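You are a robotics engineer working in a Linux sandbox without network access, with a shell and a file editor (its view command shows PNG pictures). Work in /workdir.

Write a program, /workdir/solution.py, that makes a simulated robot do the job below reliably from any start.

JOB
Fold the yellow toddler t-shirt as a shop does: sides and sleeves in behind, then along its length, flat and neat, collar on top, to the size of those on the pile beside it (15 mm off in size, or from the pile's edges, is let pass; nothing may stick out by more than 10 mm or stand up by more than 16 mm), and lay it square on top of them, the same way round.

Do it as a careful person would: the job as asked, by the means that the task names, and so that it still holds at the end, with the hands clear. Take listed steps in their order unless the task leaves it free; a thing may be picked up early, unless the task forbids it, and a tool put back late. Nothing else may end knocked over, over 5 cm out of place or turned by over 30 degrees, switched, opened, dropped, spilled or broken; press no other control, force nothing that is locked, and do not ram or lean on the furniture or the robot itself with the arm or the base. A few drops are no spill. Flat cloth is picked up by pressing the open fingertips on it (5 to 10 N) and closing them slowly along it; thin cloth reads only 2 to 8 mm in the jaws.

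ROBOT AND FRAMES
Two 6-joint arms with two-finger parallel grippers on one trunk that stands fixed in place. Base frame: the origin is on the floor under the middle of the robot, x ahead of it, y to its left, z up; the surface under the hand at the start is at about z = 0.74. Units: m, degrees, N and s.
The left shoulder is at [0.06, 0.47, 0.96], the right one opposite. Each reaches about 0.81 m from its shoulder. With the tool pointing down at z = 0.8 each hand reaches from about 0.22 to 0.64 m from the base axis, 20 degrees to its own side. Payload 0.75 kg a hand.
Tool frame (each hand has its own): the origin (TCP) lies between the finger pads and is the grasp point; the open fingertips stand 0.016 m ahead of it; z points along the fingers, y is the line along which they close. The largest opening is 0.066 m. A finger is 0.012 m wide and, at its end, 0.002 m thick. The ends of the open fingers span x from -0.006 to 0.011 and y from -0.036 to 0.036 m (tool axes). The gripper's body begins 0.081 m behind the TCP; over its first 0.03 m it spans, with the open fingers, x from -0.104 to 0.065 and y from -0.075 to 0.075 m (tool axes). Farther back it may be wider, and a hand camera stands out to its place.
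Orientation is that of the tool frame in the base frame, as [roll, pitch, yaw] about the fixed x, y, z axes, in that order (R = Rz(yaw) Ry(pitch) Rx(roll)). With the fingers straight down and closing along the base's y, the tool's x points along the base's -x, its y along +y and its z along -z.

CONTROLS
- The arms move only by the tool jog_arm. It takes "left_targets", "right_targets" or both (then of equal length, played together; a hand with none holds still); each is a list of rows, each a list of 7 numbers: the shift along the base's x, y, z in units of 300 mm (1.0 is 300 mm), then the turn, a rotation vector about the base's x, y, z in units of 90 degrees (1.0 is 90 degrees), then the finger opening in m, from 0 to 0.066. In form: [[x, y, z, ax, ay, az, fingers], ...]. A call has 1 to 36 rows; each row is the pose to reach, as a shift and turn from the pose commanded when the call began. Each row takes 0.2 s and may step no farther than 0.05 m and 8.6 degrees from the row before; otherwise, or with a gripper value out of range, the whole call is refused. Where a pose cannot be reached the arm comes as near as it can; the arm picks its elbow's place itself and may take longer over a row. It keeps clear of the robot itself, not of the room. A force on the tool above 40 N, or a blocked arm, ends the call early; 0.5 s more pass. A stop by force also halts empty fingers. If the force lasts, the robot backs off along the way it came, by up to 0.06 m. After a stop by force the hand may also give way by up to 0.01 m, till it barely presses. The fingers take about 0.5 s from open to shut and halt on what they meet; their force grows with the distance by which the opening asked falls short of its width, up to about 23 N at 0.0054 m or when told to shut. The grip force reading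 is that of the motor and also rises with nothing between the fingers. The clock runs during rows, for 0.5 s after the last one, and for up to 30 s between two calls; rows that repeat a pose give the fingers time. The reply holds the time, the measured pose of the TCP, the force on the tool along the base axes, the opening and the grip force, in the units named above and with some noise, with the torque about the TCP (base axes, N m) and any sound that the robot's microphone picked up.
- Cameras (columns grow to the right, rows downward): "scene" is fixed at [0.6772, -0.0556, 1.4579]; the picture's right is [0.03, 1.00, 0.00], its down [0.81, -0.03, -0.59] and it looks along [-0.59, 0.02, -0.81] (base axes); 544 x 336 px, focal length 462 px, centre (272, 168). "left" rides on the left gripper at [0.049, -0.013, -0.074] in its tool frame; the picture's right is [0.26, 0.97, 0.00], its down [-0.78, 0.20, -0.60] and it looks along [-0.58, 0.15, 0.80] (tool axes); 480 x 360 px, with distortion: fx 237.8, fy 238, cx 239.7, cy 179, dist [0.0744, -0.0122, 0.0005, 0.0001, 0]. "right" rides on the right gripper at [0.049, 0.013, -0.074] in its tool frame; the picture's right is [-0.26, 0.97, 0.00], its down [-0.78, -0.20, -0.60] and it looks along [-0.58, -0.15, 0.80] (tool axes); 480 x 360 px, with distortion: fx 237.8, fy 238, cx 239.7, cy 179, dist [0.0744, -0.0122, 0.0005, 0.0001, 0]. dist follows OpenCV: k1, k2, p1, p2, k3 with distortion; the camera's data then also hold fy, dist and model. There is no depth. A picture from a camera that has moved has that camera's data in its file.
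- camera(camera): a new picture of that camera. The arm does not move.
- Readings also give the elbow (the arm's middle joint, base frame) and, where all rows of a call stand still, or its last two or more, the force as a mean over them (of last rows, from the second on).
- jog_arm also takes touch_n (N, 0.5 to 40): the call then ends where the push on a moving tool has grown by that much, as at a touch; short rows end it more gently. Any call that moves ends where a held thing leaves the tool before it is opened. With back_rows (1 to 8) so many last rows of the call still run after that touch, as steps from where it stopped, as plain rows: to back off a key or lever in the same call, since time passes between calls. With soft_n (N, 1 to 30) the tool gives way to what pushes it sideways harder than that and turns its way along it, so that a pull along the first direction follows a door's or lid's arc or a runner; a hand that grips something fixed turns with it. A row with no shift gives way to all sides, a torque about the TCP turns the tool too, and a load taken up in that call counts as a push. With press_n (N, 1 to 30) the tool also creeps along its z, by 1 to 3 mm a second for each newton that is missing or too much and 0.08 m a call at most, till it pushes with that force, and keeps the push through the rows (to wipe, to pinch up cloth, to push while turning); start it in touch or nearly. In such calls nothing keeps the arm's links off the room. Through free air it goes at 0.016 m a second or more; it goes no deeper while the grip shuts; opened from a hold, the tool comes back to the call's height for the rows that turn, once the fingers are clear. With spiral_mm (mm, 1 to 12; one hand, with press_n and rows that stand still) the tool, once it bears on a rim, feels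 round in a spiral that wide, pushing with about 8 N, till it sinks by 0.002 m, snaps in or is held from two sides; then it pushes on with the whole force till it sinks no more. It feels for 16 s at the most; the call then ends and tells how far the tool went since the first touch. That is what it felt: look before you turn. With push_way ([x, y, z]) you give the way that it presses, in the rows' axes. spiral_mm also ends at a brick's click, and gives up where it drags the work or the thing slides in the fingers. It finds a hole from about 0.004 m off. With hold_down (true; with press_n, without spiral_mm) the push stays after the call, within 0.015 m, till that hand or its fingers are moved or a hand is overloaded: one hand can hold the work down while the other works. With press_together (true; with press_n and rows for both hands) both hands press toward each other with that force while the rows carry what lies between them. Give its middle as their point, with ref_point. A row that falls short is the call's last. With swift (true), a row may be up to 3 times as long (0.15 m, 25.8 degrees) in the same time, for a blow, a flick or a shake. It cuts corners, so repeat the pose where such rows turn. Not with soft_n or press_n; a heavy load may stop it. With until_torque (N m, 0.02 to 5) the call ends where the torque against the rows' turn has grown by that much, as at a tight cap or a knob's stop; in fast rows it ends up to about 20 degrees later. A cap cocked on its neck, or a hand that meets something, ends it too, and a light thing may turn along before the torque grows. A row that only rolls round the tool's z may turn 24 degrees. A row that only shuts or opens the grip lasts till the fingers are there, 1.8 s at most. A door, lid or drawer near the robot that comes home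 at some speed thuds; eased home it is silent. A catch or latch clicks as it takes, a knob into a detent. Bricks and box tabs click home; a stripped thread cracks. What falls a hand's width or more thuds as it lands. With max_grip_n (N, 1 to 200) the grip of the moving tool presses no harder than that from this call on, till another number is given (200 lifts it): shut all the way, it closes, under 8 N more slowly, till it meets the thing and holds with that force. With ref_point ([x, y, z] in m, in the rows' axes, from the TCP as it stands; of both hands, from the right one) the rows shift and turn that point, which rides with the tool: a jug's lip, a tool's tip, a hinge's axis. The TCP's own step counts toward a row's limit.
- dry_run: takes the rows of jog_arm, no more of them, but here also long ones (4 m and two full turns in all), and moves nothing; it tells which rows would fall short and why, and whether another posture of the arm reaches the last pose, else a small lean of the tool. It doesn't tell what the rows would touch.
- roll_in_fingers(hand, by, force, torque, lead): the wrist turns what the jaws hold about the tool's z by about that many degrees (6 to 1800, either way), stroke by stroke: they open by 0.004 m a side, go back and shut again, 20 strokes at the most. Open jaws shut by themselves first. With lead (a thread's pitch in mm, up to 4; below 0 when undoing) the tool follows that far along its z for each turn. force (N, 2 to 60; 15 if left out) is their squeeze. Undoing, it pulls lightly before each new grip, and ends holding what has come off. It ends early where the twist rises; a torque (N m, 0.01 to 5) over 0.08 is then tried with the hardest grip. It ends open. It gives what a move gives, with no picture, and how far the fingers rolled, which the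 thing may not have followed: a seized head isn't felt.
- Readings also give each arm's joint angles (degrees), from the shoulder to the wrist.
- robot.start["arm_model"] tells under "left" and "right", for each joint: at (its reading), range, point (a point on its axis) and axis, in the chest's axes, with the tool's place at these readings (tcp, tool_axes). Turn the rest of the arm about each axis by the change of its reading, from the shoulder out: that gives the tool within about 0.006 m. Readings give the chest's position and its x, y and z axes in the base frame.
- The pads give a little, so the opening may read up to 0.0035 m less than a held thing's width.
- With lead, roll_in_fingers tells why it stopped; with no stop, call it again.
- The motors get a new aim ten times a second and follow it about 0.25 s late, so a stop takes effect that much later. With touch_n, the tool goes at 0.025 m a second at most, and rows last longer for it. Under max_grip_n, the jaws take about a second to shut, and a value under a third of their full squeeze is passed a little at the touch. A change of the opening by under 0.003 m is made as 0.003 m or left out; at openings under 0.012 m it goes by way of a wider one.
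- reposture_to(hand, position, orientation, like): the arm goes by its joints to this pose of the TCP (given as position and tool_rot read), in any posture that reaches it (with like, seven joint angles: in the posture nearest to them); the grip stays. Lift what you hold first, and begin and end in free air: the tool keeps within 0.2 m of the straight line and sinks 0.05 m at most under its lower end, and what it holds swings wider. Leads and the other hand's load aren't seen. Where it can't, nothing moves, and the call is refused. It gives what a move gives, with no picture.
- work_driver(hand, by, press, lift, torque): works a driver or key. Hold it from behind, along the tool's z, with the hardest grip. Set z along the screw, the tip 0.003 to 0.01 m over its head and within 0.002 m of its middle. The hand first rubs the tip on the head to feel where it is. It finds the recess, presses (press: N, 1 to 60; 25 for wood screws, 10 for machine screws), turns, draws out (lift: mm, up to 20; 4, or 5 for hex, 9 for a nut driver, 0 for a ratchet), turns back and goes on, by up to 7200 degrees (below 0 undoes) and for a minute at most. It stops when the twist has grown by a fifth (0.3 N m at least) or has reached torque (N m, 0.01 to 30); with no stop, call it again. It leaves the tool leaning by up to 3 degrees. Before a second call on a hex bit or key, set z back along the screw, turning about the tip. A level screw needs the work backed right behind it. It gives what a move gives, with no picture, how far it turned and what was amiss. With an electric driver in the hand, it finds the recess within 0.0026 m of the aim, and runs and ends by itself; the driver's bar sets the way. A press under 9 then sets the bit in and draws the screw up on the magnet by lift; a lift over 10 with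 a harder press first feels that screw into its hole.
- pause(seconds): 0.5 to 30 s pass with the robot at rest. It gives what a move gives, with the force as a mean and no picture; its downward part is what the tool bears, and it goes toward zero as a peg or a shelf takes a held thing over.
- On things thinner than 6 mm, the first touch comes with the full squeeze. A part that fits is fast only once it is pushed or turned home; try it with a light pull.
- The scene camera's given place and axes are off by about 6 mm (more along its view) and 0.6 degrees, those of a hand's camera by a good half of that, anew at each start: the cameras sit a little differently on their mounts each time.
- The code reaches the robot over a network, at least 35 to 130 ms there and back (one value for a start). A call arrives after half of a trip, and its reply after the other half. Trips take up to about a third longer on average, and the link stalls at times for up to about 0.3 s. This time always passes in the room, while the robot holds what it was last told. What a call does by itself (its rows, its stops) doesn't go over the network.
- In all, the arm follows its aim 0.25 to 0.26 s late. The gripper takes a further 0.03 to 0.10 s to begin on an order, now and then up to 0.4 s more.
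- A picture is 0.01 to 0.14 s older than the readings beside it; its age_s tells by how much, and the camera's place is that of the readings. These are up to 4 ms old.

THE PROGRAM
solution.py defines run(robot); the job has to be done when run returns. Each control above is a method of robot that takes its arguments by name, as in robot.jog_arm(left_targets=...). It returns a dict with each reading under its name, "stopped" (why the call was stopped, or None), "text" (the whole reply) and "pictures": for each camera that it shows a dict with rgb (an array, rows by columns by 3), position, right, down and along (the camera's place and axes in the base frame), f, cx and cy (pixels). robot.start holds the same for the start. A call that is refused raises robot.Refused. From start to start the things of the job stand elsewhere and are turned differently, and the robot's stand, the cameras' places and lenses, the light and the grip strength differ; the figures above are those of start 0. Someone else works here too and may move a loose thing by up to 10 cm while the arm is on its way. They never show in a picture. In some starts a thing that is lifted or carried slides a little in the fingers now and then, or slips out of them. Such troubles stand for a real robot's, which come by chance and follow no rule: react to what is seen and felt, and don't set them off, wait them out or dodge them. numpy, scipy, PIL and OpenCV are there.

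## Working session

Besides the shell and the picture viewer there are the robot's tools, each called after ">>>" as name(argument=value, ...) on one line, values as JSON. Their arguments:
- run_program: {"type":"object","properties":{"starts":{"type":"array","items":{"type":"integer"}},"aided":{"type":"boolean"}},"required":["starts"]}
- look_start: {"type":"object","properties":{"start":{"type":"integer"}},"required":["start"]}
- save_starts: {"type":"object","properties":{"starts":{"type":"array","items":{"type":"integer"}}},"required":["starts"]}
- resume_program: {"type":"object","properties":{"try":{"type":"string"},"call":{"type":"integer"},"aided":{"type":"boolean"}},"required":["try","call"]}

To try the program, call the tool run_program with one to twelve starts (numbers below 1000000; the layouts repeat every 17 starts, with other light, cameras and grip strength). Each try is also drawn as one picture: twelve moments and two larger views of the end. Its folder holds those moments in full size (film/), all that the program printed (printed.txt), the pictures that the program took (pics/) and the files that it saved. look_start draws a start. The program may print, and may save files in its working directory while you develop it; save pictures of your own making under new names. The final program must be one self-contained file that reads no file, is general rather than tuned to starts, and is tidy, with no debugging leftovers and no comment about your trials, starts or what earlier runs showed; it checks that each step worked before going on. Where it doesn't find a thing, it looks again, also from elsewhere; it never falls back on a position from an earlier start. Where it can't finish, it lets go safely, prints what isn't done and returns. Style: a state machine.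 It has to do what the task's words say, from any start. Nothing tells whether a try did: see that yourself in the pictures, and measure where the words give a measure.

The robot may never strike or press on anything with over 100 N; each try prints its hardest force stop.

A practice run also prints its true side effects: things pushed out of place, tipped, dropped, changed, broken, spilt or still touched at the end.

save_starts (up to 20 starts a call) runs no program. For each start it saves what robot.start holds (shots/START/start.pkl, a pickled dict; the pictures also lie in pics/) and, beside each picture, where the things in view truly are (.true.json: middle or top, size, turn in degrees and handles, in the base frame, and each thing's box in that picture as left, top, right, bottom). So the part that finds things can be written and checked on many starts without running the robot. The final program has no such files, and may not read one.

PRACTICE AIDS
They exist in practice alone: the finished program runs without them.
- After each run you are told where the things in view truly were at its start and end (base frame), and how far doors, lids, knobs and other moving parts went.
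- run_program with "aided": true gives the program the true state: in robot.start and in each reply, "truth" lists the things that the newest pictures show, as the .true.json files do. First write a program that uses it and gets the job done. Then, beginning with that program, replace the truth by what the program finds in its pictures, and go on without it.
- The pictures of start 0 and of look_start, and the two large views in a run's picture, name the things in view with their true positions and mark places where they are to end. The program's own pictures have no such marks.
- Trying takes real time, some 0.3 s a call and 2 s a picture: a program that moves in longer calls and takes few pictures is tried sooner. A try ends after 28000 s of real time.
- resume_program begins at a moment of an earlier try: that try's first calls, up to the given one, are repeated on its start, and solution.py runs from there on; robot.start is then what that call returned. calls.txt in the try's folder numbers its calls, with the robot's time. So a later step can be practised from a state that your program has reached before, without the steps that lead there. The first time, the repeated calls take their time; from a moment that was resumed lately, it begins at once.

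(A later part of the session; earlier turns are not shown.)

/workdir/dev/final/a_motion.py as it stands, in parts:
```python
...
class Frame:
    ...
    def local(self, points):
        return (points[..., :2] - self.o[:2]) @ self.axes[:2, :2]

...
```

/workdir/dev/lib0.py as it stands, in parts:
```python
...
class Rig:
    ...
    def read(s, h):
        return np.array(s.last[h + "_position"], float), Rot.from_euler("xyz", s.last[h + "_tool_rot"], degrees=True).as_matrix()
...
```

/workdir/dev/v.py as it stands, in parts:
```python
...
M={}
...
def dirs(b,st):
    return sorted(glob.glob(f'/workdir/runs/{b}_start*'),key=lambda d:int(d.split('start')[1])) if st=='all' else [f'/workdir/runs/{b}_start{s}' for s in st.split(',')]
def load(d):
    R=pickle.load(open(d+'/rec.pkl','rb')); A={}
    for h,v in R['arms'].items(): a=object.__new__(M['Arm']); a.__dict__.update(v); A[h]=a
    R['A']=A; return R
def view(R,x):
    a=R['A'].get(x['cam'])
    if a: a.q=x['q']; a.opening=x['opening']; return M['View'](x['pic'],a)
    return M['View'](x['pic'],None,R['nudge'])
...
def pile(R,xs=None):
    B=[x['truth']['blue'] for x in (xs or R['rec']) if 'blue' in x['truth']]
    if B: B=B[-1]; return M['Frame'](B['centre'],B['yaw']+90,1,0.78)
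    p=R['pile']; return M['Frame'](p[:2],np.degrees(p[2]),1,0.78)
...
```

View /tmp/b.png

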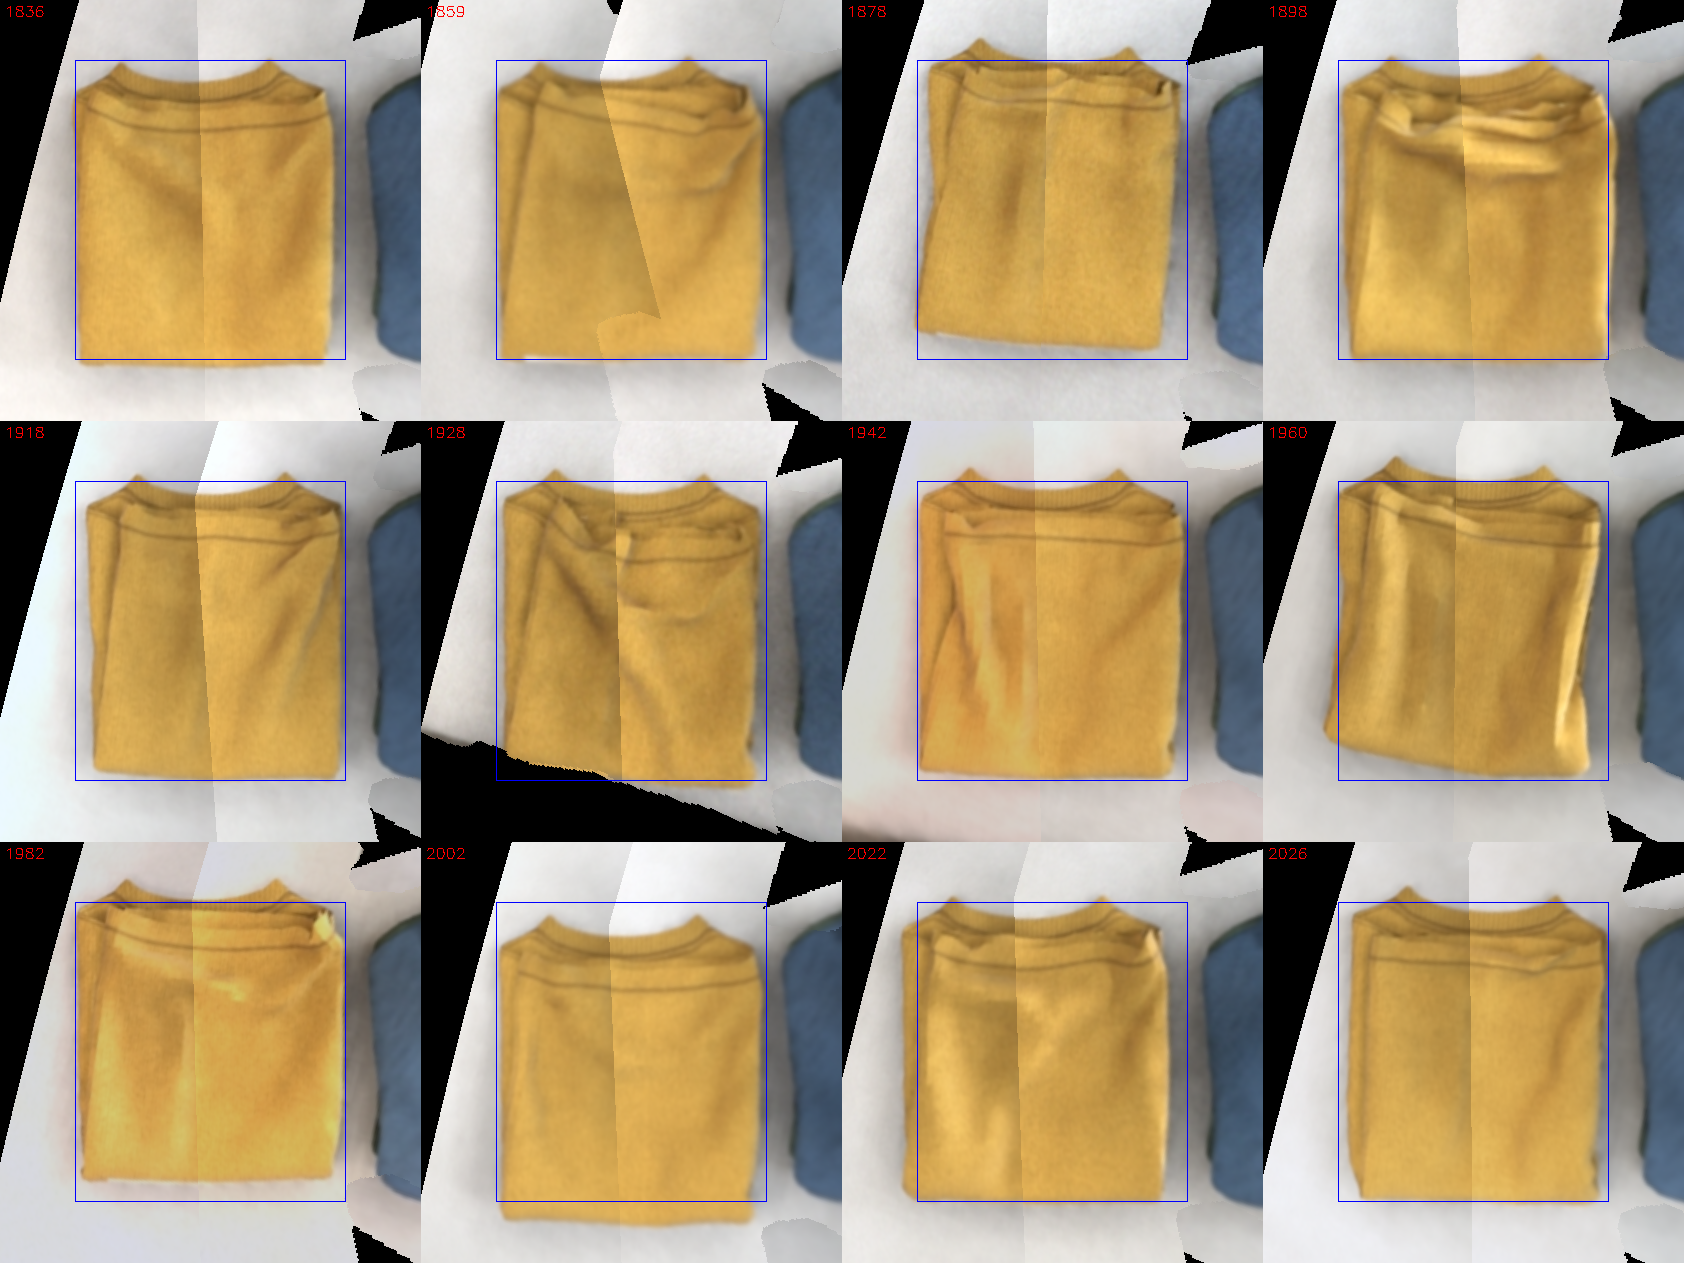

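```bash
cd /workdir/dev; cat > bump2.py <<'E'
from v import *
import scipy.ndimage as ndi
D=[]
for spec in sys.argv[1:]:
  b,st=spec.split(':')
  for d in dirs(b,st):
    if '1898' in d: continue
    R=load(d); xs=[x for x in R['rec'] if x['tag'].endswith('inspect')]
    for g in range(0,len(xs)-4,5):
        V=[view(R,x) for x in xs[g:g+5]]; T=pile(R,xs[g:g+5]); top=xs[g+4]['truth']['yellow']['top_z']-0.78
        u,v,H=M['relief'](V,T); sides,fold=M['extents'](V,T,np.array([.0995,.09])); neck=T.local(np.array(xs[g+4]['truth']['yellow']['neck']))[0]
        D.append((d[-4:],g//5,top,u,v,H,sides,fold,neck))
pickle.dump(D,open('/tmp/bumps.pkl','wb'))
E
python3 bump2.py 019:all; python3 - <<'E'
import pickle,numpy as np,scipy.ndimage as ndi
D=pickle.load(open('/tmp/bumps.pkl','rb')); D=[d for d in D if d[1]>0]
top=np.array([d[2] for d in D])*1000
for kind in ('open','median'):
 for size in (5,7,9,11):
  for m in (0.003,0.006,0.01):
    est=[]
    for _,_,t,u,v,H,sides,fold,neck in D:
        ins=(u>m+.002-fold.min())&(u<neck-0.012)&(v<sides[0].min()-m)&(-v<sides[1].min()-m)
        h=np.nan_to_num(H); f=ndi.grey_opening(h,size) if kind=='open' else ndi.median_filter(h,size+4)
        est.append(1000*f[ins].max())
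    est=np.array(est); print(kind,size,m,'bias %.1f sd %.1f corr %.2f'%(np.mean(est-top),np.std(est-top),np.corrcoef(est,top)[0,1]))
E
```

```text
open 5 0.003 bias 4.6 sd 8.3 corr 0.10
open 5 0.006 bias 3.7 sd 6.5 corr 0.22
open 5 0.01 bias 3.7 sd 6.5 corr 0.22
open 7 0.003 bias 2.1 sd 6.2 corr 0.31
open 7 0.006 bias 2.1 sd 6.2 corr 0.31
open 7 0.01 bias 2.0 sd 6.2 corr 0.32
open 9 0.003 bias -0.0 sd 3.7 corr 0.30
open 9 0.006 bias -0.0 sd 3.7 corr 0.30
open 9 0.01 bias -0.0 sd 3.7 corr 0.30
open 11 0.003 bias -0.7 sd 3.7 corr 0.28
open 11 0.006 bias -0.7 sd 3.7 corr 0.28
open 11 0.01 bias -0.7 sd 3.7 corr 0.28
median 5 0.003 bias 3.8 sd 6.5 corr 0.21
median 5 0.006 bias 3.8 sd 6.5 corr 0.21
median 5 0.01 bias 3.7 sd 6.5 corr 0.22
median 7 0.003 bias 2.9 sd 6.4 corr 0.26
median 7 0.006 bias 2.9 sd 6.4 corr 0.26
median 7 0.01 bias 2.8 sd 6.4 corr 0.27
median 9 0.003 bias 1.2 sd 4.0 corr 0.21
median 9 0.006 bias 1.2 sd 4.0 corr 0.21
median 9 0.01 bias 1.2 sd 4.0 corr 0.22
median 11 0.003 bias 0.7 sd 3.8 corr 0.35
median 11 0.006 bias 0.7 sd 3.8 corr 0.35
median 11 0.01 bias 0.7 sd 3.7 corr 0.34
```

```bash
cd /workdir/runs; python3 - <<'E'
import glob,re
out=[]
for d in sorted(glob.glob('01[789]_*')):
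    t=open(d+'/log.txt').read()
    m=re.search(r'o=([\d.]+) g=([\d.]+) q=.*\n    PINCH.*\n.*\n.*o=([\d.]+) g=([\d.]+) q=.*\n    LIFTED',t)
    if not m: continue
    a=[float(x) for x in m.groups()]
    seg=t[t.index('== turn_over'):]; seg=seg[:seg.index('RESULT')] if 'RESULT' in seg else seg
    later=[(float(o),float(g)) for o,g in re.findall(r'o=([\d.]+) g=([\d.]+)',seg)][:2]
    out.append((round(1000*(a[2]+8e-5*a[3]),1),round(1000*(a[0]+8e-5*a[1]),1),d[-4:],a,later))
for o in sorted(out): print(*o)
E
```

```text
3.8 4.1 1482 [0.0036, 6.2, 0.0033, 5.8] [(0.0033, 6.3), (0.003, 5.0)]
4.1 4.6 1898 [0.0041, 5.8, 0.0037, 5.5] [(0.0037, 6.2), (0.0037, 5.4)]
5.1 5.8 1655 [0.0054, 5.3, 0.0048, 3.4] [(0.0048, 4.1), (0.0048, 4.1)]
5.3 6.0 1538 [0.0056, 4.4, 0.005, 3.4] [(0.0052, 3.6), (0.0049, 3.2)]
5.6 6.3 2022 [0.0058, 6.4, 0.0052, 4.6] [(0.0052, 4.3), (0.005, 4.3)]
5.8 5.8 1556 [0.0035, 28.9, 0.0035, 28.9] [(0.0032, 28.8), (0.003, 28.8)]
6.1 6.7 1632 [0.0061, 7.9, 0.0045, 20.2] [(0.0045, 20.0), (0.004, 20.4)]
6.3 6.3 1502 [0.0037, 32.9, 0.0037, 33.0] [(0.0037, 33.2), (0.0037, 32.3)]
6.6 6.9 1878 [0.0065, 5.5, 0.0041, 30.7] [(0.0041, 30.9), (0.0037, 30.9)]
6.9 7.3 1777 [0.0068, 6.6, 0.0065, 5.6] [(0.0065, 5.1), (0.0061, 4.6)]
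6.9 7.9 1960 [0.0071, 9.8, 0.0062, 8.4] [(0.0064, 8.1), (0.0062, 7.9)]
7.0 6.9 1942 [0.0043, 32.7, 0.0043, 33.3] [(0.0043, 32.8), (0.0043, 32.7)]
7.0 7.2 1612 [0.0046, 32.6, 0.0044, 33.0] [(0.0044, 32.9), (0.004, 33.5)]
7.0 7.3 1714 [0.005, 29.3, 0.0047, 29.0] [(0.0047, 29.6), (0.0043, 29.5)]
7.0 7.3 1982 [0.0064, 11.2, 0.0062, 10.2] [(0.0062, 10.4), (0.0062, 9.7)]
7.0 7.6 1630 [0.0072, 5.1, 0.0067, 4.0] [(0.0067, 4.5), (0.0067, 3.8)]
7.0 7.7 1428 [0.007, 9.1, 0.0064, 7.3] [(0.0067, 7.7), (0.0064, 6.9)]
7.1 7.3 1918 [0.0061, 15.4, 0.0059, 14.8] [(0.0059, 14.8), (0.005, 32.9)]
7.1 7.4 1464 [0.0067, 8.9, 0.0064, 8.3] [(0.0064, 9.0), (0.0061, 7.5)]
7.1 7.7 1446 [0.007, 8.2, 0.0065, 7.5] [(0.0067, 8.0), (0.0065, 6.3)]
7.1 7.8 1674 [0.0071, 8.3, 0.0066, 6.6] [(0.0067, 7.0), (0.0065, 6.0)]
7.2 7.6 1694 [0.0068, 10.0, 0.0065, 8.8] [(0.0065, 9.1), (0.0063, 8.2)]
7.2 7.8 1758 [0.007, 10.2, 0.0065, 9.0] [(0.0065, 8.9), (0.0065, 8.5)]
7.2 8.0 1804 [0.0073, 9.1, 0.0066, 7.2] [(0.0066, 7.9), (0.0065, 6.8)]
7.3 7.3 1928 [0.0067, 7.6, 0.0067, 7.9] [(0.0067, 8.0), (0.0067, 7.8)]
7.3 7.6 1520 [0.0068, 10.2, 0.0065, 10.0] [(0.0065, 9.9), (0.0062, 8.9)]
7.3 7.7 1735 [0.0065, 14.7, 0.0062, 14.2] [(0.0062, 14.6), (0.0062, 14.3)]
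7.3 7.9 1836 [0.0073, 7.7, 0.0068, 6.1] [(0.0068, 5.9), (0.0065, 5.2)]
7.4 7.7 1800 [0.0068, 11.6, 0.0065, 11.0] [(0.0065, 11.0), (0.0062, 11.0)]
7.4 7.9 1831 [0.0073, 7.9, 0.0069, 6.5] [(0.0069, 6.3), (0.0069, 6.1)]
7.5 7.4 1859 [0.0048, 32.9, 0.0048, 33.4] [(0.0048, 33.3), (0.0044, 33.1)]
7.6 7.9 2002 [0.0068, 14.0, 0.0065, 14.0] [(0.0065, 13.7), (0.0065, 13.4)]
7.6 7.9 2026 [0.0073, 7.9, 0.007, 7.5] [(0.007, 7.5), (0.007, 6.6)]
7.7 7.7 1593 [0.0051, 33.0, 0.0051, 32.4] [(0.0051, 33.3), (0.0048, 32.8)]
8.1 7.4 1720 [0.006, 17.9, 0.0054, 33.2] [(0.0054, 32.5), (0.0053, 33.2)]
```

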